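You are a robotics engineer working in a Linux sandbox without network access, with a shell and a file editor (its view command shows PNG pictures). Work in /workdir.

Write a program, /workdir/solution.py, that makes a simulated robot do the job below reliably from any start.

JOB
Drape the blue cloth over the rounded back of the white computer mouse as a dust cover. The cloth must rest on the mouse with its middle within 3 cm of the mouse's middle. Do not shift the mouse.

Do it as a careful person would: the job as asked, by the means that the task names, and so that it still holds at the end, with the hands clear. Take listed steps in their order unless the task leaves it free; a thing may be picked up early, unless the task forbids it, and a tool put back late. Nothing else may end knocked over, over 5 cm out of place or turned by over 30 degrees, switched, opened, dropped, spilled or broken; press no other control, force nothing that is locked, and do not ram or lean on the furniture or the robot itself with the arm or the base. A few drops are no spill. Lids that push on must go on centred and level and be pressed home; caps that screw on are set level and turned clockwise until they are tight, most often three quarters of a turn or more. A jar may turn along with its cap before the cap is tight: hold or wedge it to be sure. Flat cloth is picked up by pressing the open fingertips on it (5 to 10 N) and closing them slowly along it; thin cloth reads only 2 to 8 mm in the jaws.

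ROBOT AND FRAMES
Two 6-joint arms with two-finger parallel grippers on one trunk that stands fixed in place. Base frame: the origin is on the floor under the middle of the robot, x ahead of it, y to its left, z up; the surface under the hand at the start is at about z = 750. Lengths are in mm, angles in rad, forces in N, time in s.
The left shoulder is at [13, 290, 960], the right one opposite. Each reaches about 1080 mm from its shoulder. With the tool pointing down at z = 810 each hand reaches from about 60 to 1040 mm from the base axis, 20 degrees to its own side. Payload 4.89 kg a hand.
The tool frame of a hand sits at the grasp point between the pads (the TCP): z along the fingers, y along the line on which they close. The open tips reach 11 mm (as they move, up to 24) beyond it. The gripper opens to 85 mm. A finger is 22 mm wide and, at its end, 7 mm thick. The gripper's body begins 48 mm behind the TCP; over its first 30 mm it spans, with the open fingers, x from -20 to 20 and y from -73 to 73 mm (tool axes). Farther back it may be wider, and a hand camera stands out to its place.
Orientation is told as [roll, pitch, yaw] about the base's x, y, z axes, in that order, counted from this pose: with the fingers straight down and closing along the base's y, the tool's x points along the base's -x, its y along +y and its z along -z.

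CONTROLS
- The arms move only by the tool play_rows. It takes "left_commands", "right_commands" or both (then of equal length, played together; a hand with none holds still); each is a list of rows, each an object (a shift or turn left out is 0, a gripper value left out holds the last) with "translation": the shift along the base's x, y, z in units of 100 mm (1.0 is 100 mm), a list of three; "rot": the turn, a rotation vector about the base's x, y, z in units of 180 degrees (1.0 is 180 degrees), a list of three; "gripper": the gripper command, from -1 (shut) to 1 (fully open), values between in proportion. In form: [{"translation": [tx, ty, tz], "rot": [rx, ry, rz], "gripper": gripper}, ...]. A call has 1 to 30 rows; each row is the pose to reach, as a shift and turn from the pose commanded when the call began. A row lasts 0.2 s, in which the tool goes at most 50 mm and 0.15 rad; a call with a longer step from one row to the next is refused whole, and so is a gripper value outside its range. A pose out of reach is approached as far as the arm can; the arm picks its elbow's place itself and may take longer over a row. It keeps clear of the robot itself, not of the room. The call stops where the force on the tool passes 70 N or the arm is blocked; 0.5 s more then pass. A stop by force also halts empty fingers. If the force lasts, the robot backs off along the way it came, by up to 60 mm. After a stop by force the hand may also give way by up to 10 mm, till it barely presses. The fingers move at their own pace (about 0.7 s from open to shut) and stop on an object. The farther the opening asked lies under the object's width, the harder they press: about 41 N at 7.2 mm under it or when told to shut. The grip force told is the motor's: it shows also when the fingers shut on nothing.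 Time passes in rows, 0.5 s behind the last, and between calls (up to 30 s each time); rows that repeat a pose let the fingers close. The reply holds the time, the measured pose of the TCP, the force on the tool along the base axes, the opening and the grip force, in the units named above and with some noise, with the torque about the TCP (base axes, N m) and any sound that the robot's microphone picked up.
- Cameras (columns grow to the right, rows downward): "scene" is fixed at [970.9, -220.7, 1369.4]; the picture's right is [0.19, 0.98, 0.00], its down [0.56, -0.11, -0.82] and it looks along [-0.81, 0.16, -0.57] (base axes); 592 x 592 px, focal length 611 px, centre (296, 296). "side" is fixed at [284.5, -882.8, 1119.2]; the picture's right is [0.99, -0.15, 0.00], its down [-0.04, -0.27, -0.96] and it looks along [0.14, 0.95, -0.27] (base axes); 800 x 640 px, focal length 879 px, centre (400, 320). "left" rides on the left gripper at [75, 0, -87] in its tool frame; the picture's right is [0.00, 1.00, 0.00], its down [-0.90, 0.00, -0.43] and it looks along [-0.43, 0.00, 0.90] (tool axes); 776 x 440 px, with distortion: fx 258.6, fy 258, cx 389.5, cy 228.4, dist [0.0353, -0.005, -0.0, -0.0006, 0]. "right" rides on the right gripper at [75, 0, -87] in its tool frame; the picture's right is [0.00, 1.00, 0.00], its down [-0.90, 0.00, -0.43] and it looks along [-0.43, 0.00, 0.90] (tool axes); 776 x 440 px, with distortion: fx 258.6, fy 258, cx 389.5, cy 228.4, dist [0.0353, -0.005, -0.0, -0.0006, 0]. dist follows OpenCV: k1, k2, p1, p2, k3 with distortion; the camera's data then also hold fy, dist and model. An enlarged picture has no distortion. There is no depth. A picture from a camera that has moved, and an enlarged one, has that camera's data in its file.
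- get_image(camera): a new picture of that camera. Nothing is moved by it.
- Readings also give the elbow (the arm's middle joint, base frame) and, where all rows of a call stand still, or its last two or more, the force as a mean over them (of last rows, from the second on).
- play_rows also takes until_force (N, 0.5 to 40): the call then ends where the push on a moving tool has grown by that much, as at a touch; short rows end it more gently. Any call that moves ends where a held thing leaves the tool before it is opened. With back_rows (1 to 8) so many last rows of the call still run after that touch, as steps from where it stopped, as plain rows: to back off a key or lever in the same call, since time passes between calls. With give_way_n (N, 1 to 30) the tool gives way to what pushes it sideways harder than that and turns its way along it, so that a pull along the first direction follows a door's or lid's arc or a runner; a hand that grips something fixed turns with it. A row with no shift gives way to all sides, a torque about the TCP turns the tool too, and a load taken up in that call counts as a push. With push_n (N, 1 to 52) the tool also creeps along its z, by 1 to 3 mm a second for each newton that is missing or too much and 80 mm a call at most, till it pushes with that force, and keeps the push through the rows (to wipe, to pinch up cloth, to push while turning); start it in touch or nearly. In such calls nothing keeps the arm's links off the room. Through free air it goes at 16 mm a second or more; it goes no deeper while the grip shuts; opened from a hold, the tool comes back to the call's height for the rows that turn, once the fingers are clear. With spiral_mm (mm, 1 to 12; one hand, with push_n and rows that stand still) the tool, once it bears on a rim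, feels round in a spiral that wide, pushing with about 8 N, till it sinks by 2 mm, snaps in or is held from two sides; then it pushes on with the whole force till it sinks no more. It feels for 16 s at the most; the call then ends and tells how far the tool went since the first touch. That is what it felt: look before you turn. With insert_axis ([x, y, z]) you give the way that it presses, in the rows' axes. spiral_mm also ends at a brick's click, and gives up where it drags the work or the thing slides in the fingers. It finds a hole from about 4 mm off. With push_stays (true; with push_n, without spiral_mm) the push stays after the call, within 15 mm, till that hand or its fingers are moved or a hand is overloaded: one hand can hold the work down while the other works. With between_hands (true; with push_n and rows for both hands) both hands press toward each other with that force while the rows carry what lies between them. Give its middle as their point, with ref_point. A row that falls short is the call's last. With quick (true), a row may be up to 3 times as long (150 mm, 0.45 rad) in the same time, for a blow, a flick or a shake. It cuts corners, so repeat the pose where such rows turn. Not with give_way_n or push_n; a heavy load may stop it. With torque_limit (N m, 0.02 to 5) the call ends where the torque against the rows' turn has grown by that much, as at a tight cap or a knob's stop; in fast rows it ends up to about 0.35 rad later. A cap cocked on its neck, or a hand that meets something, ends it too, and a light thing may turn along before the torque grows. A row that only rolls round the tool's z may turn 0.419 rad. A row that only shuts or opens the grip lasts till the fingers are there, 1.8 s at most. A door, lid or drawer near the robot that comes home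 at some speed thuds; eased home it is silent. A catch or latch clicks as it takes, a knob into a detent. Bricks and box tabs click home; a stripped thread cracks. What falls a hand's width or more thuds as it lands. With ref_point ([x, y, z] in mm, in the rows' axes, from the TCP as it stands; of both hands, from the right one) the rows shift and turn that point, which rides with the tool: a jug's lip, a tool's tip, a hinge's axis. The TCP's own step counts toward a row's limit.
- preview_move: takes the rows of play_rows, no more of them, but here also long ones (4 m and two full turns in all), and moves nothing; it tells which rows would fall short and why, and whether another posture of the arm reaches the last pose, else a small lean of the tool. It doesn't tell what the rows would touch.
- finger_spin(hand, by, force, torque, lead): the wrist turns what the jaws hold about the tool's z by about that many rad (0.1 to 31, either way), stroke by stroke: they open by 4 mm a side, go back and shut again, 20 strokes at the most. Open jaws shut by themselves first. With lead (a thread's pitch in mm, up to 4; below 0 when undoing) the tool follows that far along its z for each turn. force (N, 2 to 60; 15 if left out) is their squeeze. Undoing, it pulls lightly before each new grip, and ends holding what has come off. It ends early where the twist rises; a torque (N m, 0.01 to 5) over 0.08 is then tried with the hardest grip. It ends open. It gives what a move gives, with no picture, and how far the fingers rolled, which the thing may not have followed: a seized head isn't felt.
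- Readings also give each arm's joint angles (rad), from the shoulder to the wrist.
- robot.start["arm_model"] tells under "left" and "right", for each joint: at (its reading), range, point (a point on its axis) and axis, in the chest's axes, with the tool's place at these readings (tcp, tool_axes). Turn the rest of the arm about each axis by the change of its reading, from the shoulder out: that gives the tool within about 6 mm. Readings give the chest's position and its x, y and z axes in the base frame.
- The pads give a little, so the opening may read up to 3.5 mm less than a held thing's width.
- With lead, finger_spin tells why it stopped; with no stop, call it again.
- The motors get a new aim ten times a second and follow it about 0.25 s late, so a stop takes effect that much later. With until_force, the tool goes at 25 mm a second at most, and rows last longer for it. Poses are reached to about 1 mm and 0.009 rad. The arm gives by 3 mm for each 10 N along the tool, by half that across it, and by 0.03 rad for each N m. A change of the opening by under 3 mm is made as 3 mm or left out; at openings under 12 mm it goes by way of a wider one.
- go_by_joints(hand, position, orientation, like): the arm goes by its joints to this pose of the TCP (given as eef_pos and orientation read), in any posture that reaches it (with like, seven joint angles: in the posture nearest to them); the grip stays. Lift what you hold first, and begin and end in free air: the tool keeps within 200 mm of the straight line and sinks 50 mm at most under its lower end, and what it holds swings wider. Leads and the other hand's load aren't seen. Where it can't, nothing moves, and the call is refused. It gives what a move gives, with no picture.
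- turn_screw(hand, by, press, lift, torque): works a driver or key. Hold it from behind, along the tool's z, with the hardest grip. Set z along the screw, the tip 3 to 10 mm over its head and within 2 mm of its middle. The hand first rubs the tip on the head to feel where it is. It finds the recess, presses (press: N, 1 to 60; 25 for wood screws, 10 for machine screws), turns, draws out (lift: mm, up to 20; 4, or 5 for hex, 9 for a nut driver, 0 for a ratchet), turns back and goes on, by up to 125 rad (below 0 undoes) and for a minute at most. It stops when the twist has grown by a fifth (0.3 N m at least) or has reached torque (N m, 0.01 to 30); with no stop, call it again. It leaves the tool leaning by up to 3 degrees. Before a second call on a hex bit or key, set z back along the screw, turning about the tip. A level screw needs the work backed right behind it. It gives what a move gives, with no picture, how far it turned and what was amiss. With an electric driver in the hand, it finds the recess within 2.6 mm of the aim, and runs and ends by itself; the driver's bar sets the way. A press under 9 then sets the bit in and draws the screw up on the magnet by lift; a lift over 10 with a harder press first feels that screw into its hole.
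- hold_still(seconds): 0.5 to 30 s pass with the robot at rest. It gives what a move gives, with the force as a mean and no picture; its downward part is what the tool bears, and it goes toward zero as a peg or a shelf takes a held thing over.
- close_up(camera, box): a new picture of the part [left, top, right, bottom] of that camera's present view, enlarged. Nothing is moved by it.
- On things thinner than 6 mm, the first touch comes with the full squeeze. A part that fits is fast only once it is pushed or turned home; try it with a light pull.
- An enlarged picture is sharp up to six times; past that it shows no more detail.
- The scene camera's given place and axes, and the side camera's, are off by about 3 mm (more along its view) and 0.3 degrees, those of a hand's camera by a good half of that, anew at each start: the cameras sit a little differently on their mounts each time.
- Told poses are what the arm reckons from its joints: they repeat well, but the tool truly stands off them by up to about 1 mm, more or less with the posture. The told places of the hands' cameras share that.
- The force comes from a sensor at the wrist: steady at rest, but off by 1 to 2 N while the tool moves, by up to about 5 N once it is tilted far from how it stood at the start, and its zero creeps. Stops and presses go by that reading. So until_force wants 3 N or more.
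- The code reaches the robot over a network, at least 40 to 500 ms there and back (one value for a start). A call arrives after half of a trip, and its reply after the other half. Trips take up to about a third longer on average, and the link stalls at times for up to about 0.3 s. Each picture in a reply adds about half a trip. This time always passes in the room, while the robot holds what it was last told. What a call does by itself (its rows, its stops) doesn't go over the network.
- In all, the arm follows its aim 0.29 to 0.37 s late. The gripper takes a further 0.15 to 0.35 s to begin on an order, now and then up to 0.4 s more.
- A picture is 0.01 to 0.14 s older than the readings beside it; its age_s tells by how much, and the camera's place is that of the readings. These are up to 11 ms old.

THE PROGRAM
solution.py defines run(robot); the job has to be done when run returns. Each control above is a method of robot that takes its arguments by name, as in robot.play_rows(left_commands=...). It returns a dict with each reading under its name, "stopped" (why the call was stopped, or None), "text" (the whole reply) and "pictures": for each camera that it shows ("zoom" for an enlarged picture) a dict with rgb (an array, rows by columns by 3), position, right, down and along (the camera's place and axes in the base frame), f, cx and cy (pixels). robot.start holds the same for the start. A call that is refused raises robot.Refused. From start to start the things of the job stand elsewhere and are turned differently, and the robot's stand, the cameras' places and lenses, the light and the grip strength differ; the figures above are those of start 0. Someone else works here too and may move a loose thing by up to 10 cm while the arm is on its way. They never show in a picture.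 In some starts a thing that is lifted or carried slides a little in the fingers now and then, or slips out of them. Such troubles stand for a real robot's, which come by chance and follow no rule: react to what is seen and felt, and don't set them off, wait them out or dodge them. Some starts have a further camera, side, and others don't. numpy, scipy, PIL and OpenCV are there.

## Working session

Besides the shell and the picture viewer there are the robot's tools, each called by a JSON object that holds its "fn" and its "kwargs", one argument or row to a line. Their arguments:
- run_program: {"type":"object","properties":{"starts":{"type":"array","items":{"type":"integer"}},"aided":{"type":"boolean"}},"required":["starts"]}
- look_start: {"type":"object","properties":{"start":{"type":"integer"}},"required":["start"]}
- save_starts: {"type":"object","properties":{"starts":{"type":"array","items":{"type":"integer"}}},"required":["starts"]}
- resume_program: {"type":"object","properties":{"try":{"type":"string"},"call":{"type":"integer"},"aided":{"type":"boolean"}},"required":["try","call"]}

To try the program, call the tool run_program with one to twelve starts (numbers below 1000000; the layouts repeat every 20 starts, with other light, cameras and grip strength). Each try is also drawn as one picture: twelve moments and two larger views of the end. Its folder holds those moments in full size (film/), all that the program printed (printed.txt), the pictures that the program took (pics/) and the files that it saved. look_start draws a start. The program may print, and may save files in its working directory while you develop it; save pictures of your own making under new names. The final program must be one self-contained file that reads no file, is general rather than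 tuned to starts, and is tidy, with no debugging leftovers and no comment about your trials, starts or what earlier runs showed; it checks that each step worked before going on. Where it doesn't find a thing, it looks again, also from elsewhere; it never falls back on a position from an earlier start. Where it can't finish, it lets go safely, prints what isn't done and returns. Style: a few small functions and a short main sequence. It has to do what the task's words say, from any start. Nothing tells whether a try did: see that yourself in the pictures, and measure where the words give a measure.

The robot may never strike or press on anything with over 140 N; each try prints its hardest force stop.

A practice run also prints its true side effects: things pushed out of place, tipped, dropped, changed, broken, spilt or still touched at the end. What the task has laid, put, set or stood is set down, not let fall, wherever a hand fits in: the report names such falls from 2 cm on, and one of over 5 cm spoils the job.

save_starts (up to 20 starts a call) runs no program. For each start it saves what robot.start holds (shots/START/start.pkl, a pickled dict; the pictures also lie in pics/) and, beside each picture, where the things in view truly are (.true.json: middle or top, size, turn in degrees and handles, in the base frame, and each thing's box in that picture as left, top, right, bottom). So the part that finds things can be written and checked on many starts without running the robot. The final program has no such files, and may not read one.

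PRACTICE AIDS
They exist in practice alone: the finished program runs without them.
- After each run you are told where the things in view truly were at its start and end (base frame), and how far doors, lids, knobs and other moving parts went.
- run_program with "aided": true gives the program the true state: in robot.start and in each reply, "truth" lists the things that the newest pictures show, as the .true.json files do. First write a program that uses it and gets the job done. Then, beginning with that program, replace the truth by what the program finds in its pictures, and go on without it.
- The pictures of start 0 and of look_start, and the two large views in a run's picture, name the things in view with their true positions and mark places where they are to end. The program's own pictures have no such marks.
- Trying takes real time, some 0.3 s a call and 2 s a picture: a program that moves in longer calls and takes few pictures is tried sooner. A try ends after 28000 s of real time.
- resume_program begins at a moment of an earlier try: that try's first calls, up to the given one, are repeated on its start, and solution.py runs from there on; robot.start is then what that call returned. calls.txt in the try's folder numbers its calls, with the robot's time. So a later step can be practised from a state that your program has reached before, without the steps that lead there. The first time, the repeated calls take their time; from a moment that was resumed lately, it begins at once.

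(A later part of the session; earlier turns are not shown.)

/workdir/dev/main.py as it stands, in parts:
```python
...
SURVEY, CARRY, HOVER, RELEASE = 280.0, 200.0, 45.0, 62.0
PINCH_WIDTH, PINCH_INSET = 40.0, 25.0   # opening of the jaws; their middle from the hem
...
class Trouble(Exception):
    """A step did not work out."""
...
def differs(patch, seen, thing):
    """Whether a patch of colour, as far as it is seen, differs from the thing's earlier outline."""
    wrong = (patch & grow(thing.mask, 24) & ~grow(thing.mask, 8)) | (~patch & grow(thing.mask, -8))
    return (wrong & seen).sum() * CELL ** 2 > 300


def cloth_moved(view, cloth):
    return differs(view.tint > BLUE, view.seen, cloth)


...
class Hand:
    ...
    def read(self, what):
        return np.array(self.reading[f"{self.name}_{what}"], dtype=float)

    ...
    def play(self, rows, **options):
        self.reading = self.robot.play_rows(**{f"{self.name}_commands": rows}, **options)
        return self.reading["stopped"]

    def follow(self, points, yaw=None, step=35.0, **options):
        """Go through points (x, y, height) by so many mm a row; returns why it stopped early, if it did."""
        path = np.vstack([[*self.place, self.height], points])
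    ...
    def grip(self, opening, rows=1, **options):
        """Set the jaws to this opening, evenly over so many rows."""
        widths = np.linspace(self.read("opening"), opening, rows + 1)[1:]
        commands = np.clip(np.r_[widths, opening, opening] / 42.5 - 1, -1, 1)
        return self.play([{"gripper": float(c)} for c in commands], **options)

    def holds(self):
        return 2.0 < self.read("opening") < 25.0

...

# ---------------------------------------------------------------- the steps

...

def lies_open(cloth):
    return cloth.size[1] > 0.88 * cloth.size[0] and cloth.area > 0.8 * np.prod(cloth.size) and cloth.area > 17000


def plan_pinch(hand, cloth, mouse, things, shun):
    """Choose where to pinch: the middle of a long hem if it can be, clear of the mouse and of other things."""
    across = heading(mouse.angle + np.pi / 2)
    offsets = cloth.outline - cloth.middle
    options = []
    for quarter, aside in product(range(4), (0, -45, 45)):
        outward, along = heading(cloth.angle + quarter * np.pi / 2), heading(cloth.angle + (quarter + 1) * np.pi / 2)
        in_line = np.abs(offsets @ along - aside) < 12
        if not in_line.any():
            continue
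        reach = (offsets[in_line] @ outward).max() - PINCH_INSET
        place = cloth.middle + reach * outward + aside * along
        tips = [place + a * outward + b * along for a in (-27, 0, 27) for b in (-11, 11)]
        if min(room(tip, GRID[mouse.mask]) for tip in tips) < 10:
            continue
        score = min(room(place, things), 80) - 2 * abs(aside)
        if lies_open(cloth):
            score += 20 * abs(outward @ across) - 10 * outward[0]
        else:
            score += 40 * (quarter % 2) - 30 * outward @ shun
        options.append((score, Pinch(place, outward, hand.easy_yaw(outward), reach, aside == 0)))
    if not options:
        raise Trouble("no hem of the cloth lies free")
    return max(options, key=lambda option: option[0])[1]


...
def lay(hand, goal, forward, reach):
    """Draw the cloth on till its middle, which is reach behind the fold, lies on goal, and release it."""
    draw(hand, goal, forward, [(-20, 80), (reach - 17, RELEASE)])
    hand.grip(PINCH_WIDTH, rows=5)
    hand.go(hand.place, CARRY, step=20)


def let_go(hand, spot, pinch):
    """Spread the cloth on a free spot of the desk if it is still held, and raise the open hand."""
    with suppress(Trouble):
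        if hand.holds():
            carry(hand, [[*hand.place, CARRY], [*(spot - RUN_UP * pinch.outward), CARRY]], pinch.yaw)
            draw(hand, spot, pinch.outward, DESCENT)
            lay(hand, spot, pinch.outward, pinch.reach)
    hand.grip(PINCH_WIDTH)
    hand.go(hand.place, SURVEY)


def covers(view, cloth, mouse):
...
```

View /workdir/dev/s.png

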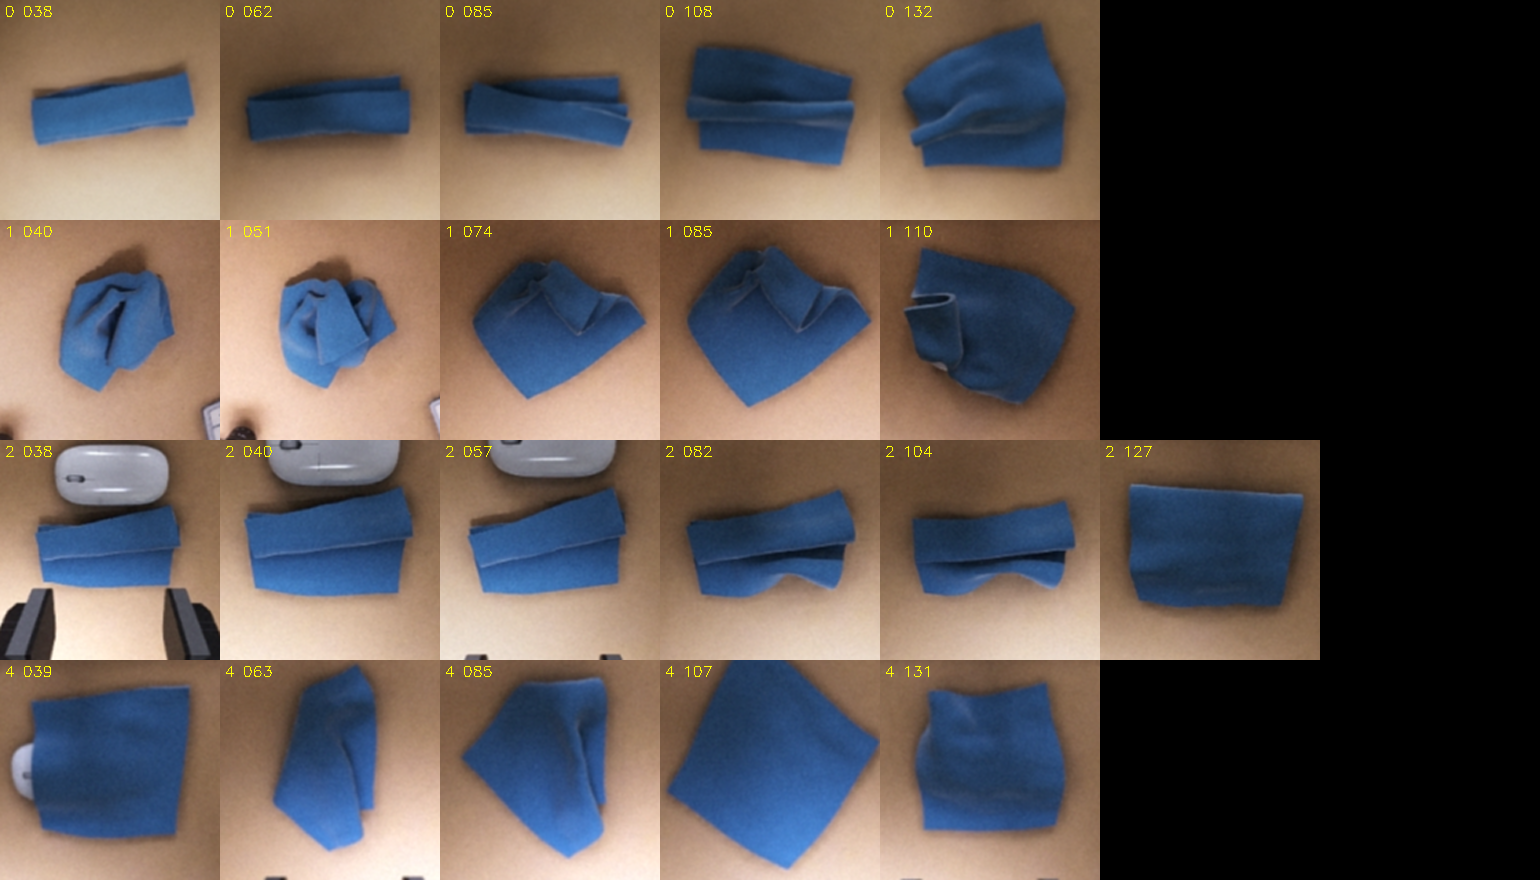

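```bash
cd /workdir; python - <<'E'
s=open('dev/main.py').read()
s=s.replace('''        self.reading = self.robot.play_rows(**{f"{self.name}_commands": rows}, **options)
        return''','''        try:
            self.reading = self.robot.play_rows(**{f"{self.name}_commands": rows}, **options)
        except self.robot.Refused as refusal:
            raise Trouble(f"a move was refused ({refusal})") from refusal
        return''')
s=s.replace('''def cloth_moved(view, cloth):
    return differs(''','''def lies_open(cloth):
    return cloth.size[1] > 0.88 * cloth.size[0] and cloth.area > max(0.8 * np.prod(cloth.size), 17000)


def cloth_moved(view, cloth):
    """Only a flat cloth is judged: the outline of a heap changes with the point of view."""
    return lies_open(cloth) and differs(''')
a=s.index('def lies_open', s.index('the steps')); b=s.index('def plan_pinch')
s=s[:a]+s[b:]
s=s.replace('''            lay(hand, spot, pinch.outward, pinch.reach)
    hand.grip(PINCH_WIDTH)
''','''            lay(hand, spot, pinch.outward, pinch.reach)
    if hand.holds():
        hand.follow([[*hand.place, RELEASE]], step=10, until_force=5)
    hand.grip(PINCH_WIDTH)
''')
open('dev/main.py','w').write(s)
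E
cp dev/main.py solution.py; python -c "import solution"
```

```text
(no output)
```

{"fn": "run_program", "kwargs": {
  "starts": [1000,2041,3082,4123,5164,6205,7246,8287,9328,10369]
}}

```text
start 1000: the program ran to its end; ended at 55 s after 30 calls; force stops 0; side effects: none; picture: runs/012_start1000/film.png
truly, at the start (base frame, mm): microfibre cloth middle [404.0, -212.0, 753.0], its own corners [[316.0, -150.0, 757.0], [342.0, -295.0, 753.0], [487.0, -272.0, 756.0], [461.0, -127.0, 753.0]], 100% lying open; computer mouse middle [350.0, 40.0, 762.0], turned -90.0 degrees; down arrow key middle [602.0, 191.0, 759.0], slid to -0.0 (shut 0.0, open 2.0); right arrow key middle [614.0, 176.0, 759.0], slid to -0.0 (shut 0.0, open 2.0); up arrow key middle [610.0, 195.0, 759.0], slid to -0.0 (shut 0.0, open 2.0); left arrow key middle [598.0, 210.0, 759.0], slid to -0.0 (shut 0.0, open 2.0); right shift key middle [626.0, 195.0, 759.0], slid to -0.0 (shut 0.0, open 2.0); right control key middle [590.0, 227.0, 759.0], slid to -0.0 (shut 0.0, open 2.0); slash key middle [613.0, 223.0, 759.0], slid to -0.0 (shut 0.0, open 2.0); right alt key middle [580.0, 247.0, 759.0], slid to -0.0 (shut 0.0, open 2.0); enter key middle [645.0, 198.0, 759.0], slid to -0.0 (shut 0.0, open 2.0); full-stop key middle [605.0, 240.0, 759.0], slid to -0.0 (shut 0.0, open 2.0); quote key middle [634.0, 222.0, 759.0], slid to -0.0 (shut 0.0, open 2.0); fisheye lens middle [651.0, -42.0, 835.0], turned -90.0 degrees; power bank middle [571.0, -556.0, 761.0], turned -20.0 degrees; comma key middle [596.0, 257.0, 759.0], slid to -0.0 (shut 0.0, open 2.0)
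truly, at the end (base frame, mm): microfibre cloth middle [349.0, 38.0, 764.0], its own corners [[281.0, 113.0, 755.0], [275.0, -16.0, 753.0], [409.0, -42.0, 755.0], [420.0, 105.0, 753.0]], 90% lying open; computer mouse middle [350.0, 40.0, 762.0], turned -90.0 degrees; scroll wheel middle [350.0, 4.0, 764.0], turned to -0.0 degrees (shut 0.0, open 360.0); right mouse button middle [338.0, 10.0, 763.0], turned to -0.0 degrees (shut 0.0, open 2.0); left mouse button middle [362.0, 10.0, 763.0], turned to -0.0 degrees (shut 0.0, open 2.0); left control key middle [504.0, 408.0, 759.0], slid to -0.0 (shut 0.0, open 2.0); function key middle [512.0, 391.0, 759.0], slid to -0.0 (shut 0.0, open 2.0); left shift key middle [526.0, 405.0, 759.0], slid to -0.0 (shut 0.0, open 2.0); caps lock key middle [541.0, 418.0, 759.0], slid to -0.0 (shut 0.0, open 2.0); carton lid middle [515.0, 600.0, 761.0], turned -96.0 degrees; menu key middle [520.0, 374.0, 759.0], slid to -0.0 (shut 0.0, open 2.0); tab key middle [557.0, 428.0, 759.0], slid to -0.0 (shut 0.0, open 2.0); letter z key middle [539.0, 377.0, 759.0], slid to -0.0 (shut 0.0, open 2.0); backtick key middle [572.0, 441.0, 759.0], slid to -0.0 (shut 0.0, open 2.0); letter a key middle [552.0, 394.0, 759.0], slid to -0.0 (shut 0.0, open 2.0); letter q key middle [568.0, 407.0, 759.0], slid to -0.0 (shut 0.0, open 2.0)
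truly, parts that move: down arrow key slides from 0 (shut) to 2 (open) mm: -0 at the start, -0 to -0 on the way, -0 at the end; right arrow key slides from 0 (shut) to 2 (open) mm: -0 at the start, -0 to -0 on the way, -0 at the end; up arrow key slides from 0 (shut) to 2 (open) mm: -0 at the start, -0 to -0 on the way, -0 at the end; left arrow key slides from 0 (shut) to 2 (open) mm: -0 at the start, -0 to -0 on the way, -0 at the end; right shift key slides from 0 (shut) to 2 (open) mm: -0 at the start, -0 to -0 on the way, -0 at the end; right control key slides from 0 (shut) to 2 (open) mm: -0 at the start, -0 to -0 on the way, -0 at the end; slash key slides from 0 (shut) to 2 (open) mm: -0 at the start, -0 to -0 on the way, -0 at the end; right alt key slides from 0 (shut) to 2 (open) mm: -0 at the start, -0 to -0 on the way, -0 at the end
Done: the cloth lies over the mouse.

start 2041: the program ran to its end; ended at 63 s after 30 calls; force stops 0; side effects: none; picture: runs/012_start2041/film.png
truly, at the start (base frame, mm): microfibre cloth middle [404.0, -212.0, 753.0], its own corners [[316.0, -150.0, 757.0], [342.0, -295.0, 753.0], [487.0, -272.0, 756.0], [461.0, -127.0, 753.0]], 100% lying open; computer mouse middle [350.0, 40.0, 762.0], turned -90.0 degrees; right arrow key middle [614.0, 176.0, 759.0], slid to -0.0 (shut 0.0, open 2.0); down arrow key middle [602.0, 191.0, 759.0], slid to -0.0 (shut 0.0, open 2.0); up arrow key middle [610.0, 195.0, 759.0], slid to -0.0 (shut 0.0, open 2.0); left arrow key middle [598.0, 210.0, 759.0], slid to -0.0 (shut 0.0, open 2.0); right shift key middle [626.0, 195.0, 759.0], slid to -0.0 (shut 0.0, open 2.0); right control key middle [589.0, 227.0, 759.0], slid to -0.0 (shut 0.0, open 2.0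); fisheye lens middle [651.0, -42.0, 835.0], turned -90.0 degrees; slash key middle [613.0, 223.0, 759.0], slid to -0.0 (shut 0.0, open 2.0); enter key middle [645.0, 199.0, 759.0], slid to -0.0 (shut 0.0, open 2.0); focus ring middle [651.0, -42.0, 824.0], turned to 60.0 degrees (shut 0.0, open 120.0); right alt key middle [580.0, 247.0, 759.0], slid to -0.0 (shut 0.0, open 2.0); full-stop key middle [605.0, 240.0, 759.0], slid to -0.0 (shut 0.0, open 2.0); quote key middle [634.0, 222.0, 759.0], slid to -0.0 (shut 0.0, open 2.0); camera antenna middle [638.0, -50.0, 817.0], turned to 1.3 degrees (shut 0.0, open 90.0)
truly, at the end (base frame, mm): microfibre cloth middle [352.0, 35.0, 762.0], its own corners [[288.0, 116.0, 754.0], [274.0, -26.0, 753.0], [412.0, -45.0, 755.0], [424.0, 101.0, 753.0]], 98% lying open; computer mouse middle [350.0, 40.0, 762.0], turned -90.0 degrees; right mouse button middle [338.0, 10.0, 763.0], turned to -0.0 degrees (shut 0.0, open 2.0); left mouse button middle [362.0, 11.0, 763.0], turned to -0.0 degrees (shut 0.0, open 2.0); left control key middle [504.0, 408.0, 759.0], slid to -0.0 (shut 0.0, open 2.0); function key middle [512.0, 391.0, 759.0], slid to -0.0 (shut 0.0, open 2.0); left shift key middle [526.0, 406.0, 759.0], slid to -0.0 (shut 0.0, open 2.0); caps lock key middle [541.0, 418.0, 759.0], slid to -0.0 (shut 0.0, open 2.0); carton lid middle [515.0, 600.0, 761.0], turned -96.0 degrees; menu key middle [520.0, 374.0, 759.0], slid to -0.0 (shut 0.0, open 2.0); tab key middle [557.0, 428.0, 759.0], slid to -0.0 (shut 0.0, open 2.0); letter z key middle [539.0, 378.0, 759.0], slid to -0.0 (shut 0.0, open 2.0); backtick key middle [572.0, 441.0, 759.0], slid to -0.0 (shut 0.0, open 2.0); letter a key middle [552.0, 394.0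, 759.0], slid to -0.0 (shut 0.0, open 2.0); letter q key middle [567.0, 407.0, 759.0], slid to -0.0 (shut 0.0, open 2.0); left alt key middle [529.0, 354.0, 759.0], slid to -0.0 (shut 0.0, open 2.0)
truly, parts that move: right arrow key slides from 0 (shut) to 2 (open) mm: -0 at the start, -0 to -0 on the way, -0 at the end; down arrow key slides from 0 (shut) to 2 (open) mm: -0 at the start, -0 to -0 on the way, -0 at the end; up arrow key slides from 0 (shut) to 2 (open) mm: -0 at the start, -0 to -0 on the way, -0 at the end; left arrow key slides from 0 (shut) to 2 (open) mm: -0 at the start, -0 to -0 on the way, -0 at the end; right shift key slides from 0 (shut) to 2 (open) mm: -0 at the start, -0 to -0 on the way, -0 at the end; right control key slides from 0 (shut) to 2 (open) mm: -0 at the start, -0 to -0 on the way, -0 at the end; slash key slides from 0 (shut) to 2 (open) mm: -0 at the start, -0 to -0 on the way, -0 at the end; enter key slides from 0 (shut) to 2 (open) mm: -0 at the start, -0 to -0 on the way, -0 at the end
Done: the cloth lies over the mouse.

start 3082: the program ran to its end; ended at 56 s after 30 calls; force stops 0; side effects: none; picture: runs/012_start3082/film.png
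truly, at the start (base frame, mm): microfibre cloth middle [404.0, -212.0, 753.0], its own corners [[316.0, -150.0, 757.0], [342.0, -295.0, 753.0], [487.0, -272.0, 756.0], [461.0, -127.0, 753.0]], 100% lying open; computer mouse middle [350.0, 40.0, 762.0], turned -90.0 degrees; power bank middle [571.0, -556.0, 761.0], turned -20.0 degrees; power bank button middle [576.0, -584.0, 773.0], slid to -0.0 (shut 0.0, open 2.0); caution sign middle [798.0, -394.0, 810.0], turned -136.0 degrees; down arrow key middle [602.0, 191.0, 759.0], slid to -0.0 (shut 0.0, open 2.0); right arrow key middle [614.0, 176.0, 759.0], slid to -0.0 (shut 0.0, open 2.0); up arrow key middle [610.0, 195.0, 759.0], slid to -0.0 (shut 0.0, open 2.0); left arrow key middle [598.0, 210.0, 759.0], slid to -0.0 (shut 0.0, open 2.0); fisheye lens middle [651.0, -42.0, 835.0], turned -90.0 degrees; right shift key middle [626.0, 195.0, 759.0], slid to -0.0 (shut 0.0, open 2.0); right control key middle [589.0, 227.0, 759.0], slid to -0.0 (shut 0.0, open 2.0); slash key middle [613.0, 223.0, 759.0], slid to -0.0 (shut 0.0, open 2.0); right alt key middle [580.0, 247.0, 759.0], slid to -0.0 (shut 0.0, open 2.0); focus ring middle [651.0, -42.0, 824.0], turned to 60.0 degrees (shut 0.0, open 120.0); enter key middle [645.0, 199.0, 759.0], slid to -0.0 (shut 0.0, open 2.0)
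truly, at the end (base frame, mm): microfibre cloth middle [350.0, 40.0, 764.0], its own corners [[282.0, 116.0, 755.0], [274.0, -13.0, 753.0], [408.0, -40.0, 755.0], [421.0, 106.0, 753.0]], 90% lying open; computer mouse middle [350.0, 40.0, 762.0], turned -90.0 degrees; scroll wheel middle [350.0, 4.0, 764.0], turned to -0.0 degrees (shut 0.0, open 360.0); right mouse button middle [338.0, 10.0, 763.0], turned to -0.0 degrees (shut 0.0, open 2.0); left mouse button middle [362.0, 11.0, 763.0], turned to -0.0 degrees (shut 0.0, open 2.0); left control key middle [504.0, 408.0, 759.0], slid to -0.0 (shut 0.0, open 2.0); function key middle [512.0, 391.0, 759.0], slid to -0.0 (shut 0.0, open 2.0); left shift key middle [526.0, 406.0, 759.0], slid to -0.0 (shut 0.0, open 2.0); caps lock key middle [541.0, 418.0, 759.0], slid to -0.0 (shut 0.0, open 2.0); carton lid middle [515.0, 600.0, 761.0], turned -96.0 degrees; menu key middle [520.0, 374.0, 759.0], slid to -0.0 (shut 0.0, open 2.0); tab key middle [557.0, 428.0, 759.0], slid to -0.0 (shut 0.0, open 2.0); letter z key middle [539.0, 378.0, 759.0], slid to -0.0 (shut 0.0, open 2.0); backtick key middle [572.0, 441.0, 759.0], slid to -0.0 (shut 0.0, open 2.0); letter a key middle [552.0, 394.0, 759.0], slid to -0.0 (shut 0.0, open 2.0); letter q key middle [567.0, 407.0, 759.0], slid to -0.0 (shut 0.0, open 2.0)
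truly, parts that move: power bank button slides from 0 (shut) to 2 (open) mm: -0 at the start, -0 to -0 on the way, -0 at the end; down arrow key slides from 0 (shut) to 2 (open) mm: -0 at the start, -0 to -0 on the way, -0 at the end; right arrow key slides from 0 (shut) to 2 (open) mm: -0 at the start, -0 to -0 on the way, -0 at the end; up arrow key slides from 0 (shut) to 2 (open) mm: -0 at the start, -0 to -0 on the way, -0 at the end; left arrow key slides from 0 (shut) to 2 (open) mm: -0 at the start, -0 to -0 on the way, -0 at the end; right shift key slides from 0 (shut) to 2 (open) mm: -0 at the start, -0 to -0 on the way, -0 at the end; right control key slides from 0 (shut) to 2 (open) mm: -0 at the start, -0 to -0 on the way, -0 at the end; slash key slides from 0 (shut) to 2 (open) mm: -0 at the start, -0 to -0 on the way, -0 at the end
Done: the cloth lies over the mouse.

start 4123: the program ran to its end; ended at 60 s after 30 calls; force stops 0; side effects: none; picture: runs/012_start4123/film.png
truly, at the start (base frame, mm): microfibre cloth middle [404.0, -212.0, 753.0], its own corners [[316.0, -150.0, 757.0], [342.0, -295.0, 753.0], [487.0, -272.0, 756.0], [461.0, -127.0, 753.0]], 100% lying open; computer mouse middle [350.0, 40.0, 762.0], turned -90.0 degrees; plastic grass middle [785.0, 255.0, 830.0], turned -73.0 degrees; enter key middle [645.0, 198.0, 759.0], slid to -0.0 (shut 0.0, open 2.0); backslash key middle [666.0, 200.0, 759.0], slid to -0.0 (shut 0.0, open 2.0); right shift key middle [626.0, 195.0, 759.0], slid to -0.0 (shut 0.0, open 2.0); right arrow key middle [614.0, 176.0, 759.0], slid to -0.0 (shut 0.0, open 2.0); up arrow key middle [610.0, 195.0, 759.0], slid to -0.0 (shut 0.0, open 2.0); close-bracket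 key middle [657.0, 217.0, 759.0], slid to -0.0 (shut 0.0, open 2.0); backspace key middle [681.0, 213.0, 759.0], slid to -0.0 (shut 0.0, open 2.0); down arrow key middle [602.0, 191.0, 759.0], slid to -0.0 (shut 0.0, open 2.0); quote key middle [634.0, 222.0, 759.0], slid to -0.0 (shut 0.0, open 2.0); slash key middle [613.0, 223.0, 759.0], slid to -0.0 (shut 0.0, open 2.0); open-bracket key middle [649.0, 235.0, 759.0], slid to -0.0 (shut 0.0, open 2.0); left arrow key middle [598.0, 210.0, 759.0], slid to -0.0 (shut 0.0, open 2.0); delete key middle [700.0, 216.0, 759.0], slid to -0.0 (shut 0.0, open 2.0)
truly, at the end (base frame, mm): microfibre cloth middle [352.0, 36.0, 762.0], its own corners [[287.0, 116.0, 755.0], [276.0, -27.0, 753.0], [414.0, -42.0, 756.0], [423.0, 104.0, 753.0]], 97% lying open; computer mouse middle [350.0, 40.0, 762.0], turned -90.0 degrees; right mouse button middle [338.0, 10.0, 763.0], turned to -0.0 degrees (shut 0.0, open 2.0); scroll wheel middle [350.0, 4.0, 764.0], turned to 0.0 degrees (shut 0.0, open 360.0); left mouse button middle [362.0, 10.0, 763.0], turned to -0.0 degrees (shut 0.0, open 2.0); left control key middle [504.0, 408.0, 759.0], slid to -0.0 (shut 0.0, open 2.0); function key middle [512.0, 391.0, 759.0], slid to -0.0 (shut 0.0, open 2.0); left shift key middle [526.0, 405.0, 759.0], slid to -0.0 (shut 0.0, open 2.0); caps lock key middle [541.0, 418.0, 759.0], slid to -0.0 (shut 0.0, open 2.0); carton lid middle [515.0, 600.0, 761.0], turned -96.0 degrees; menu key middle [520.0, 374.0, 759.0], slid to -0.0 (shut 0.0, open 2.0); tab key middle [557.0, 428.0, 759.0], slid to -0.0 (shut 0.0, open 2.0); letter z key middle [539.0, 377.0, 759.0], slid to -0.0 (shut 0.0, open 2.0); backtick key middle [572.0, 441.0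, 759.0], slid to -0.0 (shut 0.0, open 2.0); letter a key middle [552.0, 394.0, 759.0], slid to -0.0 (shut 0.0, open 2.0); letter q key middle [568.0, 407.0, 759.0], slid to -0.0 (shut 0.0, open 2.0)
truly, parts that move: enter key slides from 0 (shut) to 2 (open) mm: -0 at the start, -0 to -0 on the way, -0 at the end; backslash key slides from 0 (shut) to 2 (open) mm: -0 at the start, -0 to -0 on the way, -0 at the end; right shift key slides from 0 (shut) to 2 (open) mm: -0 at the start, -0 to -0 on the way, -0 at the end; right arrow key slides from 0 (shut) to 2 (open) mm: -0 at the start, -0 to -0 on the way, -0 at the end; up arrow key slides from 0 (shut) to 2 (open) mm: -0 at the start, -0 to -0 on the way, -0 at the end; close-bracket key slides from 0 (shut) to 2 (open) mm: -0 at the start, -0 to -0 on the way, -0 at the end; backspace key slides from 0 (shut) to 2 (open) mm: -0 at the start, -0 to -0 on the way, -0 at the end; down arrow key slides from 0 (shut) to 2 (open) mm: -0 at the start, -0 to -0 on the way, -0 at the end
Done: the cloth lies over the mouse.

start 5164: the program ran to its end; ended at 67 s after 30 calls; force stops 0; side effects: none; picture: runs/012_start5164/film.png
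truly, at the start (base frame, mm): microfibre cloth middle [404.0, -212.0, 753.0], its own corners [[316.0, -150.0, 757.0], [342.0, -295.0, 753.0], [487.0, -272.0, 756.0], [461.0, -127.0, 753.0]], 100% lying open; computer mouse middle [350.0, 40.0, 762.0], turned -90.0 degrees; right arrow key middle [614.0, 176.0, 759.0], slid to -0.0 (shut 0.0, open 2.0); down arrow key middle [602.0, 191.0, 759.0], slid to -0.0 (shut 0.0, open 2.0); fisheye lens middle [651.0, -42.0, 835.0], turned -90.0 degrees; up arrow key middle [610.0, 195.0, 759.0], slid to -0.0 (shut 0.0, open 2.0); left arrow key middle [598.0, 210.0, 759.0], slid to -0.0 (shut 0.0, open 2.0); focus ring middle [651.0, -42.0, 824.0], turned to 60.0 degrees (shut 0.0, open 120.0); right shift key middle [626.0, 195.0, 759.0], slid to -0.0 (shut 0.0, open 2.0); right control key middle [589.0, 227.0, 759.0], slid to -0.0 (shut 0.0, open 2.0); camera antenna middle [638.0, -50.0, 817.0], turned to 1.3 degrees (shut 0.0, open 90.0); slash key middle [613.0, 223.0, 759.0], slid to -0.0 (shut 0.0, open 2.0); enter key middle [645.0, 199.0, 759.0], slid to -0.0 (shut 0.0, open 2.0); right alt key middle [580.0, 247.0, 759.0], slid to -0.0 (shut 0.0, open 2.0); full-stop key middle [605.0, 240.0, 759.0], slid to -0.0 (shut 0.0, open 2.0); quote key middle [634.0, 222.0, 759.0], slid to -0.0 (shut 0.0, open 2.0)
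truly, at the end (base frame, mm): microfibre cloth middle [348.0, 39.0, 764.0], its own corners [[278.0, 114.0, 755.0], [274.0, -17.0, 753.0], [409.0, -39.0, 754.0], [417.0, 107.0, 753.0]], 92% lying open; computer mouse middle [350.0, 40.0, 762.0], turned -90.0 degrees; scroll wheel middle [350.0, 4.0, 764.0], turned to 0.0 degrees (shut 0.0, open 360.0); right mouse button middle [338.0, 10.0, 763.0], turned to -0.0 degrees (shut 0.0, open 2.0); left mouse button middle [362.0, 11.0, 763.0], turned to -0.0 degrees (shut 0.0, open 2.0); left control key middle [504.0, 408.0, 759.0], slid to -0.0 (shut 0.0, open 2.0); function key middle [512.0, 391.0, 759.0], slid to -0.0 (shut 0.0, open 2.0); left shift key middle [526.0, 406.0, 759.0], slid to -0.0 (shut 0.0, open 2.0); caps lock key middle [541.0, 418.0, 759.0], slid to -0.0 (shut 0.0, open 2.0); carton lid middle [515.0, 600.0, 761.0], turned -96.0 degrees; menu key middle [520.0, 374.0, 759.0], slid to -0.0 (shut 0.0, open 2.0); tab key middle [557.0, 428.0, 759.0], slid to -0.0 (shut 0.0, open 2.0); letter z key middle [539.0, 378.0, 759.0], slid to -0.0 (shut 0.0, open 2.0); backtick key middle [572.0, 441.0, 759.0], slid to -0.0 (shut 0.0, open 2.0); letter a key middle [552.0, 394.0, 759.0], slid to -0.0 (shut 0.0, open 2.0); letter q key middle [567.0, 407.0, 759.0], slid to -0.0 (shut 0.0, open 2.0)
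truly, parts that move: right arrow key slides from 0 (shut) to 2 (open) mm: -0 at the start, -0 to -0 on the way, -0 at the end; down arrow key slides from 0 (shut) to 2 (open) mm: -0 at the start, -0 to -0 on the way, -0 at the end; up arrow key slides from 0 (shut) to 2 (open) mm: -0 at the start, -0 to -0 on the way, -0 at the end; left arrow key slides from 0 (shut) to 2 (open) mm: -0 at the start, -0 to -0 on the way, -0 at the end; focus ring turns from 0 (shut) to 120 (open) degrees: 60 at the start, 60 to 60 on the way, 60 at the end; right shift key slides from 0 (shut) to 2 (open) mm: -0 at the start, -0 to -0 on the way, -0 at the end; right control key slides from 0 (shut) to 2 (open) mm: -0 at the start, -0 to -0 on the way, -0 at the end; camera antenna turns from 0 (shut) to 90 (open) degrees: 1.3 at the start, 1.3 to 1.3 on the way, 1.3 at the end
Done: the cloth lies over the mouse.

start 6205: the program ran to its end; ended at 61 s after 30 calls; force stops 0; side effects: none; picture: runs/012_start6205/film.png
truly, at the start (base frame, mm): microfibre cloth middle [404.0, -212.0, 753.0], its own corners [[316.0, -150.0, 757.0], [342.0, -295.0, 753.0], [487.0, -272.0, 756.0], [461.0, -127.0, 753.0]], 100% lying open; computer mouse middle [350.0, 40.0, 762.0], turned -90.0 degrees; fisheye lens middle [651.0, -42.0, 835.0], turned -90.0 degrees; caution sign middle [798.0, -394.0, 810.0], turned -136.0 degrees; focus ring middle [651.0, -42.0, 824.0], turned to 60.0 degrees (shut 0.0, open 120.0); camera antenna middle [638.0, -50.0, 817.0], turned to 1.3 degrees (shut 0.0, open 90.0); back leaf middle [819.0, -415.0, 810.0], turned to 28.0 degrees (shut 0.0, open 28.0); door camera middle [651.0, -42.0, 792.0], turned -152.0 degrees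; right arrow key middle [614.0, 176.0, 759.0], slid to -0.0 (shut 0.0, open 2.0); power bank middle [571.0, -556.0, 761.0], turned -20.0 degrees; right shift key middle [626.0, 195.0, 759.0], slid to -0.0 (shut 0.0, open 2.0); plastic grass middle [785.0, 255.0, 830.0], turned -73.0 degrees; rear cover middle [651.0, -42.0, 768.0], turned -152.0 degrees; down arrow key middle [602.0, 191.0, 759.0], slid to -0.0 (shut 0.0, open 2.0); enter key middle [645.0, 198.0, 759.0], slid to -0.0 (shut 0.0, open 2.0); up arrow key middle [610.0, 195.0, 759.0], slid to -0.0 (shut 0.0, open 2.0)
truly, at the end (base frame, mm): microfibre cloth middle [355.0, 43.0, 761.0], its own corners [[282.0, 117.0, 755.0], [285.0, -26.0, 753.0], [422.0, -31.0, 756.0], [421.0, 116.0, 753.0]], 96% lying open; computer mouse middle [350.0, 40.0, 762.0], turned -90.0 degrees; right mouse button middle [338.0, 10.0, 763.0], turned to -0.0 degrees (shut 0.0, open 2.0); left mouse button middle [362.0, 10.0, 763.0], turned to -0.0 degrees (shut 0.0, open 2.0); left control key middle [504.0, 408.0, 759.0], slid to -0.0 (shut 0.0, open 2.0); function key middle [512.0, 391.0, 759.0], slid to -0.0 (shut 0.0, open 2.0); left shift key middle [526.0, 405.0, 759.0], slid to -0.0 (shut 0.0, open 2.0); caps lock key middle [541.0, 418.0, 759.0], slid to -0.0 (shut 0.0, open 2.0); carton lid middle [515.0, 600.0, 761.0], turned -96.0 degrees; menu key middle [520.0, 374.0, 759.0], slid to -0.0 (shut 0.0, open 2.0); tab key middle [557.0, 428.0, 759.0], slid to -0.0 (shut 0.0, open 2.0); letter z key middle [539.0, 377.0, 759.0], slid to -0.0 (shut 0.0, open 2.0); backtick key middle [572.0, 441.0, 759.0], slid to -0.0 (shut 0.0, open 2.0); letter a key middle [552.0, 394.0, 759.0], slid to -0.0 (shut 0.0,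 open 2.0); letter q key middle [568.0, 407.0, 759.0], slid to -0.0 (shut 0.0, open 2.0); left alt key middle [529.0, 354.0, 759.0], slid to -0.0 (shut 0.0, open 2.0)
truly, parts that move: focus ring turns from 0 (shut) to 120 (open) degrees: 60 at the start, 60 to 60 on the way, 60 at the end; camera antenna turns from 0 (shut) to 90 (open) degrees: 1.3 at the start, 1.3 to 1.3 on the way, 1.3 at the end; back leaf turns from 0 (shut) to 28 (open) degrees: 28 at the start, 28 to 28 on the way, 28 at the end; right arrow key slides from 0 (shut) to 2 (open) mm: -0 at the start, -0 to -0 on the way, -0 at the end; right shift key slides from 0 (shut) to 2 (open) mm: -0 at the start, -0 to -0 on the way, -0 at the end; down arrow key slides from 0 (shut) to 2 (open) mm: -0 at the start, -0 to -0 on the way, -0 at the end; enter key slides from 0 (shut) to 2 (open) mm: -0 at the start, -0 to -0 on the way, -0 at the end; up arrow key slides from 0 (shut) to 2 (open) mm: -0 at the start, -0 to -0 on the way, -0 at the end
Done: the cloth lies over the mouse.

start 7246: the program ran to its end; ended at 58 s after 30 calls; force stops 0; side effects: none; picture: runs/012_start7246/film.png
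truly, at the start (base frame, mm): microfibre cloth middle [404.0, -212.0, 753.0], its own corners [[316.0, -150.0, 757.0], [342.0, -295.0, 753.0], [487.0, -272.0, 756.0], [461.0, -127.0, 753.0]], 100% lying open; computer mouse middle [350.0, 40.0, 762.0], turned -90.0 degrees; fisheye lens middle [651.0, -42.0, 835.0], turned -90.0 degrees; focus ring middle [651.0, -42.0, 824.0], turned to 60.0 degrees (shut 0.0, open 120.0); camera antenna middle [638.0, -50.0, 817.0], turned to 1.3 degrees (shut 0.0, open 90.0); door camera middle [651.0, -42.0, 792.0], turned -152.0 degrees; rear cover middle [651.0, -42.0, 768.0], turned -152.0 degrees; right arrow key middle [614.0, 176.0, 759.0], slid to -0.0 (shut 0.0, open 2.0); right shift key middle [626.0, 195.0, 759.0], slid to -0.0 (shut 0.0, open 2.0); down arrow key middle [602.0, 191.0, 759.0], slid to -0.0 (shut 0.0, open 2.0); enter key middle [645.0, 199.0, 759.0], slid to -0.0 (shut 0.0, open 2.0); up arrow key middle [610.0, 195.0, 759.0], slid to -0.0 (shut 0.0, open 2.0); backslash key middle [665.0, 200.0, 759.0], slid to -0.0 (shut 0.0, open 2.0); big usb plug middle [653.0, -83.0, 754.0], turned -19.0 degrees; backspace key middle [681.0, 213.0, 759.0], slid to -0.0 (shut 0.0, open 2.0); left arrow key middle [598.0, 210.0, 759.0], slid to -0.0 (shut 0.0, open 2.0)
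truly, at the end (base frame, mm): microfibre cloth middle [350.0, 33.0, 761.0], its own corners [[289.0, 116.0, 755.0], [271.0, -28.0, 753.0], [410.0, -47.0, 755.0], [421.0, 99.0, 753.0]], 96% lying open; computer mouse middle [350.0, 40.0, 762.0], turned -90.0 degrees; right mouse button middle [338.0, 10.0, 763.0], turned to -0.0 degrees (shut 0.0, open 2.0); scroll wheel middle [350.0, 4.0, 764.0], turned to 0.0 degrees (shut 0.0, open 360.0); left mouse button middle [362.0, 11.0, 763.0], turned to -0.0 degrees (shut 0.0, open 2.0); left control key middle [504.0, 408.0, 759.0], slid to -0.0 (shut 0.0, open 2.0); function key middle [512.0, 391.0, 759.0], slid to -0.0 (shut 0.0, open 2.0); left shift key middle [526.0, 406.0, 759.0], slid to -0.0 (shut 0.0, open 2.0); caps lock key middle [541.0, 418.0, 759.0], slid to -0.0 (shut 0.0, open 2.0); carton lid middle [515.0, 600.0, 761.0], turned -96.0 degrees; menu key middle [520.0, 374.0, 759.0], slid to -0.0 (shut 0.0, open 2.0); tab key middle [557.0, 428.0, 759.0], slid to -0.0 (shut 0.0, open 2.0); letter z key middle [539.0, 378.0, 759.0], slid to -0.0 (shut 0.0, open 2.0); backtick key middle [572.0, 441.0, 759.0], slid to -0.0 (shut 0.0, open 2.0); letter a key middle [552.0, 394.0, 759.0], slid to -0.0 (shut 0.0, open 2.0); letter q key middle [567.0, 407.0, 759.0], slid to -0.0 (shut 0.0, open 2.0)
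truly, parts that move: focus ring turns from 0 (shut) to 120 (open) degrees: 60 at the start, 60 to 60 on the way, 60 at the end; camera antenna turns from 0 (shut) to 90 (open) degrees: 1.3 at the start, 1.3 to 1.3 on the way, 1.3 at the end; right arrow key slides from 0 (shut) to 2 (open) mm: -0 at the start, -0 to -0 on the way, -0 at the end; right shift key slides from 0 (shut) to 2 (open) mm: -0 at the start, -0 to -0 on the way, -0 at the end; down arrow key slides from 0 (shut) to 2 (open) mm: -0 at the start, -0 to -0 on the way, -0 at the end; enter key slides from 0 (shut) to 2 (open) mm: -0 at the start, -0 to -0 on the way, -0 at the end; up arrow key slides from 0 (shut) to 2 (open) mm: -0 at the start, -0 to -0 on the way, -0 at the end; backslash key slides from 0 (shut) to 2 (open) mm: -0 at the start, -0 to -0 on the way, -0 at the end
Done: the cloth lies over the mouse.

start 8287: the program ran to its end; ended at 58 s after 32 calls; force stops 0; side effects: none; picture: runs/012_start8287/film.png
truly, at the start (base frame, mm): microfibre cloth middle [404.0, -112.0, 753.0], its own corners [[316.0, -50.0, 757.0], [342.0, -195.0, 753.0], [487.0, -172.0, 756.0], [461.0, -27.0, 753.0]], 100% lying open; computer mouse middle [350.0, 140.0, 762.0], turned -90.0 degrees; usb charger middle [680.0, -77.0, 782.0], turned -163.0 degrees; plastic grass middle [785.0, 355.0, 830.0], turned -73.0 degrees; usb cable middle [637.0, -17.0, 755.0]; right arrow key middle [614.0, 276.0, 759.0], slid to -0.0 (shut 0.0, open 2.0); right shift key middle [626.0, 295.0, 759.0], slid to -0.0 (shut 0.0, open 2.0); enter key middle [645.0, 299.0, 759.0], slid to -0.0 (shut 0.0, open 2.0); fisheye lens middle [651.0, 58.0, 835.0], turned -90.0 degrees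; twist tie middle [644.0, -12.0, 756.0]; backslash key middle [665.0, 300.0, 759.0], slid to -0.0 (shut 0.0, open 2.0); up arrow key middle [610.0, 295.0, 759.0], slid to -0.0 (shut 0.0, open 2.0); down arrow key middle [602.0, 291.0, 759.0], slid to -0.0 (shut 0.0, open 2.0); close-bracket key middle [657.0, 317.0, 759.0], slid to -0.0 (shut 0.0, open 2.0); backspace key middle [681.0, 313.0, 759.0], slid to -0.0 (shut 0.0, open 2.0); quote key middle [634.0, 322.0, 759.0], slid to -0.0 (shut 0.0, open 2.0)
truly, at the end (base frame, mm): microfibre cloth middle [352.0, 138.0, 762.0], its own corners [[283.0, 215.0, 755.0], [279.0, 71.0, 753.0], [417.0, 62.0, 756.0], [421.0, 209.0, 753.0]], 99% lying open; computer mouse middle [350.0, 140.0, 762.0], turned -90.0 degrees; right mouse button middle [338.0, 110.0, 763.0], turned to -0.0 degrees (shut 0.0, open 2.0); scroll wheel middle [350.0, 104.0, 764.0], turned to 0.0 degrees (shut 0.0, open 360.0); left mouse button middle [362.0, 111.0, 763.0], turned to -0.0 degrees (shut 0.0, open 2.0); left control key middle [504.0, 508.0, 759.0], slid to -0.0 (shut 0.0, open 2.0); function key middle [512.0, 491.0, 759.0], slid to -0.0 (shut 0.0, open 2.0); menu key middle [520.0, 474.0, 759.0], slid to -0.0 (shut 0.0, open 2.0); left shift key middle [526.0, 506.0, 759.0], slid to -0.0 (shut 0.0, open 2.0); left alt key middle [529.0, 454.0, 759.0], slid to -0.0 (shut 0.0, open 2.0); letter z key middle [539.0, 478.0, 759.0], slid to -0.0 (shut 0.0, open 2.0); caps lock key middle [541.0, 518.0, 759.0], slid to -0.0 (shut 0.0, open 2.0); letter x key middle [547.0, 460.0, 759.0], slid to -0.0 (shut 0.0, open 2.0); letter a key middle [552.0, 494.0, 759.0], slid to -0.0 (shut 0.0, open 2.0); letter c key middle [556.0, 443.0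, 759.0], slid to -0.0 (shut 0.0, open 2.0); letter s key middle [560.0, 477.0, 759.0], slid to -0.0 (shut 0.0, open 2.0)
truly, parts that move: right arrow key slides from 0 (shut) to 2 (open) mm: -0 at the start, -0 to -0 on the way, -0 at the end; right shift key slides from 0 (shut) to 2 (open) mm: -0 at the start, -0 to -0 on the way, -0 at the end; enter key slides from 0 (shut) to 2 (open) mm: -0 at the start, -0 to -0 on the way, -0 at the end; backslash key slides from 0 (shut) to 2 (open) mm: -0 at the start, -0 to -0 on the way, -0 at the end; up arrow key slides from 0 (shut) to 2 (open) mm: -0 at the start, -0 to -0 on the way, -0 at the end; down arrow key slides from 0 (shut) to 2 (open) mm: -0 at the start, -0 to -0 on the way, -0 at the end; close-bracket key slides from 0 (shut) to 2 (open) mm: -0 at the start, -0 to -0 on the way, -0 at the end; backspace key slides from 0 (shut) to 2 (open) mm: -0 at the start, -0 to -0 on the way, -0 at the end
Done: the cloth lies over the mouse.

start 9328: the program ran to its end; ended at 58 s after 32 calls; force stops 0; side effects: none; picture: runs/012_start9328/film.png
truly, at the start (base frame, mm): microfibre cloth middle [404.0, -112.0, 753.0], its own corners [[316.0, -50.0, 757.0], [342.0, -195.0, 753.0], [487.0, -172.0, 756.0], [461.0, -27.0, 753.0]], 100% lying open; computer mouse middle [350.0, 140.0, 762.0], turned -90.0 degrees; right control key middle [590.0, 327.0, 759.0], slid to -0.0 (shut 0.0, open 2.0); left arrow key middle [598.0, 310.0, 759.0], slid to -0.0 (shut 0.0, open 2.0); down arrow key middle [602.0, 291.0, 759.0], slid to -0.0 (shut 0.0, open 2.0); right alt key middle [580.0, 347.0, 759.0], slid to -0.0 (shut 0.0, open 2.0); up arrow key middle [610.0, 295.0, 759.0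], slid to -0.0 (shut 0.0, open 2.0); usb charger middle [680.0, -77.0, 782.0], turned -163.0 degrees; slash key middle [613.0, 323.0, 759.0], slid to -0.0 (shut 0.0, open 2.0); full-stop key middle [605.0, 340.0, 759.0], slid to -0.0 (shut 0.0, open 2.0); right arrow key middle [614.0, 276.0, 759.0], slid to -0.0 (shut 0.0, open 2.0); comma key middle [597.0, 357.0, 759.0], slid to -0.0 (shut 0.0, open 2.0); right shift key middle [626.0, 295.0, 759.0], slid to -0.0 (shut 0.0, open 2.0); letter m key middle [588.0, 374.0, 759.0], slid to -0.0 (shut 0.0, open 2.0); semicolon key middle [626.0, 339.0, 759.0], slid to -0.0 (shut 0.0, open 2.0); quote key middle [634.0, 322.0, 759.0], slid to -0.0 (shut 0.0, open 2.0)
truly, at the end (base frame, mm): microfibre cloth middle [352.0, 138.0, 762.0], its own corners [[286.0, 217.0, 754.0], [275.0, 77.0, 753.0], [412.0, 59.0, 756.0], [424.0, 204.0, 753.0]], 98% lying open; computer mouse middle [350.0, 140.0, 762.0], turned -90.0 degrees; right mouse button middle [338.0, 110.0, 763.0], turned to -0.0 degrees (shut 0.0, open 2.0); scroll wheel middle [350.0, 104.0, 764.0], turned to 0.0 degrees (shut 0.0, open 360.0); left mouse button middle [362.0, 110.0, 763.0], turned to -0.0 degrees (shut 0.0, open 2.0); left control key middle [504.0, 508.0, 759.0], slid to -0.0 (shut 0.0, open 2.0); function key middle [512.0, 491.0, 759.0], slid to -0.0 (shut 0.0, open 2.0); menu key middle [520.0, 474.0, 759.0], slid to -0.0 (shut 0.0, open 2.0); left shift key middle [526.0, 505.0, 759.0], slid to -0.0 (shut 0.0, open 2.0); left alt key middle [529.0, 454.0, 759.0], slid to -0.0 (shut 0.0, open 2.0); letter z key middle [539.0, 477.0, 759.0], slid to -0.0 (shut 0.0, open 2.0); caps lock key middle [541.0, 518.0, 759.0], slid to -0.0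 (shut 0.0, open 2.0); letter x key middle [548.0, 460.0, 759.0], slid to -0.0 (shut 0.0, open 2.0); letter a key middle [552.0, 494.0, 759.0], slid to -0.0 (shut 0.0, open 2.0); letter c key middle [556.0, 443.0, 759.0], slid to -0.0 (shut 0.0, open 2.0); letter s key middle [561.0, 477.0, 759.0], slid to -0.0 (shut 0.0, open 2.0)
truly, parts that move: right control key slides from 0 (shut) to 2 (open) mm: -0 at the start, -0 to -0 on the way, -0 at the end; left arrow key slides from 0 (shut) to 2 (open) mm: -0 at the start, -0 to -0 on the way, -0 at the end; down arrow key slides from 0 (shut) to 2 (open) mm: -0 at the start, -0 to -0 on the way, -0 at the end; right alt key slides from 0 (shut) to 2 (open) mm: -0 at the start, -0 to -0 on the way, -0 at the end; up arrow key slides from 0 (shut) to 2 (open) mm: -0 at the start, -0 to -0 on the way, -0 at the end; slash key slides from 0 (shut) to 2 (open) mm: -0 at the start, -0 to -0 on the way, -0 at the end; full-stop key slides from 0 (shut) to 2 (open) mm: -0 at the start, -0 to -0 on the way, -0 at the end; right arrow key slides from 0 (shut) to 2 (open) mm: -0 at the start, -0 to -0 on the way, -0 at the end
Done: the cloth lies over the mouse.

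start 10369: the program ran to its end; ended at 57 s after 30 calls; force stops 0; side effects: none; picture: runs/012_start10369/film.png
truly, at the start (base frame, mm): microfibre cloth middle [404.0, -212.0, 753.0], its own corners [[316.0, -150.0, 757.0], [342.0, -295.0, 753.0], [487.0, -272.0, 756.0], [461.0, -127.0, 753.0]], 100% lying open; computer mouse middle [350.0, 40.0, 762.0], turned -90.0 degrees; fisheye lens middle [651.0, -42.0, 835.0], turned -90.0 degrees; power bank middle [571.0, -556.0, 761.0], turned -20.0 degrees; focus ring middle [651.0, -42.0, 824.0], turned to 60.0 degrees (shut 0.0, open 120.0); camera antenna middle [638.0, -50.0, 817.0], turned to 1.3 degrees (shut 0.0, open 90.0); power bank button middle [576.0, -584.0, 773.0], slid to -0.0 (shut 0.0, open 2.0); door camera middle [651.0, -42.0, 792.0], turned -152.0 degrees; right arrow key middle [614.0, 176.0, 759.0], slid to -0.0 (shut 0.0, open 2.0); down arrow key middle [602.0, 191.0, 759.0], slid to -0.0 (shut 0.0, open 2.0); up arrow key middle [610.0, 195.0, 759.0], slid to -0.0 (shut 0.0, open 2.0); right shift key middle [626.0, 195.0, 759.0], slid to -0.0 (shut 0.0, open 2.0); left arrow key middle [598.0, 210.0, 759.0], slid to -0.0 (shut 0.0, open 2.0); right control key middle [589.0, 227.0, 759.0], slid to -0.0 (shut 0.0, open 2.0); enter key middle [645.0, 199.0, 759.0], slid to -0.0 (shut 0.0, open 2.0); slash key middle [613.0, 223.0, 759.0], slid to -0.0 (shut 0.0, open 2.0)
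truly, at the end (base frame, mm): microfibre cloth middle [348.0, 43.0, 762.0], its own corners [[269.0, 112.0, 755.0], [285.0, -33.0, 753.0], [419.0, -26.0, 755.0], [411.0, 120.0, 753.0]], 97% lying open; computer mouse middle [350.0, 40.0, 762.0], turned -90.0 degrees; right mouse button middle [338.0, 10.0, 763.0], turned to -0.0 degrees (shut 0.0, open 2.0); scroll wheel middle [350.0, 4.0, 764.0], turned to 0.0 degrees (shut 0.0, open 360.0); left mouse button middle [362.0, 11.0, 763.0], turned to -0.0 degrees (shut 0.0, open 2.0); left control key middle [504.0, 408.0, 759.0], slid to -0.0 (shut 0.0, open 2.0); function key middle [512.0, 391.0, 759.0], slid to -0.0 (shut 0.0, open 2.0); left shift key middle [526.0, 406.0, 759.0], slid to -0.0 (shut 0.0, open 2.0); caps lock key middle [541.0, 418.0, 759.0], slid to -0.0 (shut 0.0, open 2.0); carton lid middle [515.0, 600.0, 761.0], turned -96.0 degrees; menu key middle [520.0, 374.0, 759.0], slid to -0.0 (shut 0.0, open 2.0); tab key middle [557.0, 428.0, 759.0], slid to -0.0 (shut 0.0, open 2.0); letter z key middle [539.0, 378.0, 759.0], slid to -0.0 (shut 0.0, open 2.0); backtick key middle [572.0, 441.0, 759.0], slid to -0.0 (shut 0.0, open 2.0); letter a key middle [552.0, 394.0, 759.0], slid to -0.0 (shut 0.0, open 2.0); letter q key middle [567.0, 407.0, 759.0], slid to -0.0 (shut 0.0, open 2.0)
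truly, parts that move: focus ring turns from 0 (shut) to 120 (open) degrees: 60 at the start, 60 to 60 on the way, 60 at the end; camera antenna turns from 0 (shut) to 90 (open) degrees: 1.3 at the start, 1.3 to 1.3 on the way, 1.3 at the end; power bank button slides from 0 (shut) to 2 (open) mm: -0 at the start, -0 to -0 on the way, -0 at the end; right arrow key slides from 0 (shut) to 2 (open) mm: -0 at the start, -0 to -0 on the way, -0 at the end; down arrow key slides from 0 (shut) to 2 (open) mm: -0 at the start, -0 to -0 on the way, -0 at the end; up arrow key slides from 0 (shut) to 2 (open) mm: -0 at the start, -0 to -0 on the way, -0 at the end; right shift key slides from 0 (shut) to 2 (open) mm: -0 at the start, -0 to -0 on the way, -0 at the end; left arrow key slides from 0 (shut) to 2 (open) mm: -0 at the start, -0 to -0 on the way, -0 at the end
Done: the cloth lies over the mouse.
```

```bash
cd /workdir; cp solution.py dev/main_v3.py; python - <<'E'
import glob, cv2, numpy as np
ds=sorted(glob.glob('runs/012_start*'), key=lambda d:int(d.split('start')[1]))
r=[]
for d in ds:
    im=cv2.imread(sorted(glob.glob(d+'/pics/*_right.png'))[-1]); im=cv2.resize(im[70:220,315:465],(260,260),interpolation=cv2.INTER_CUBIC)
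    cv2.putText(im,d.split('start')[1],(4,16),0,.5,(0,255,255),1); r.append(im)
cv2.imwrite('dev/s.png',np.vstack([np.hstack(r[:5]),np.hstack(r[5:])]))
E
ls runs/012_start1000/film
```

```text
00_0s.png
01_5s.png
02_11s.png
03_11s.png
04_19s.png
05_24s.png
06_32s.png
07_40s.png
08_46s.png
09_46s.png
10_55s.png
11_55s.png
```

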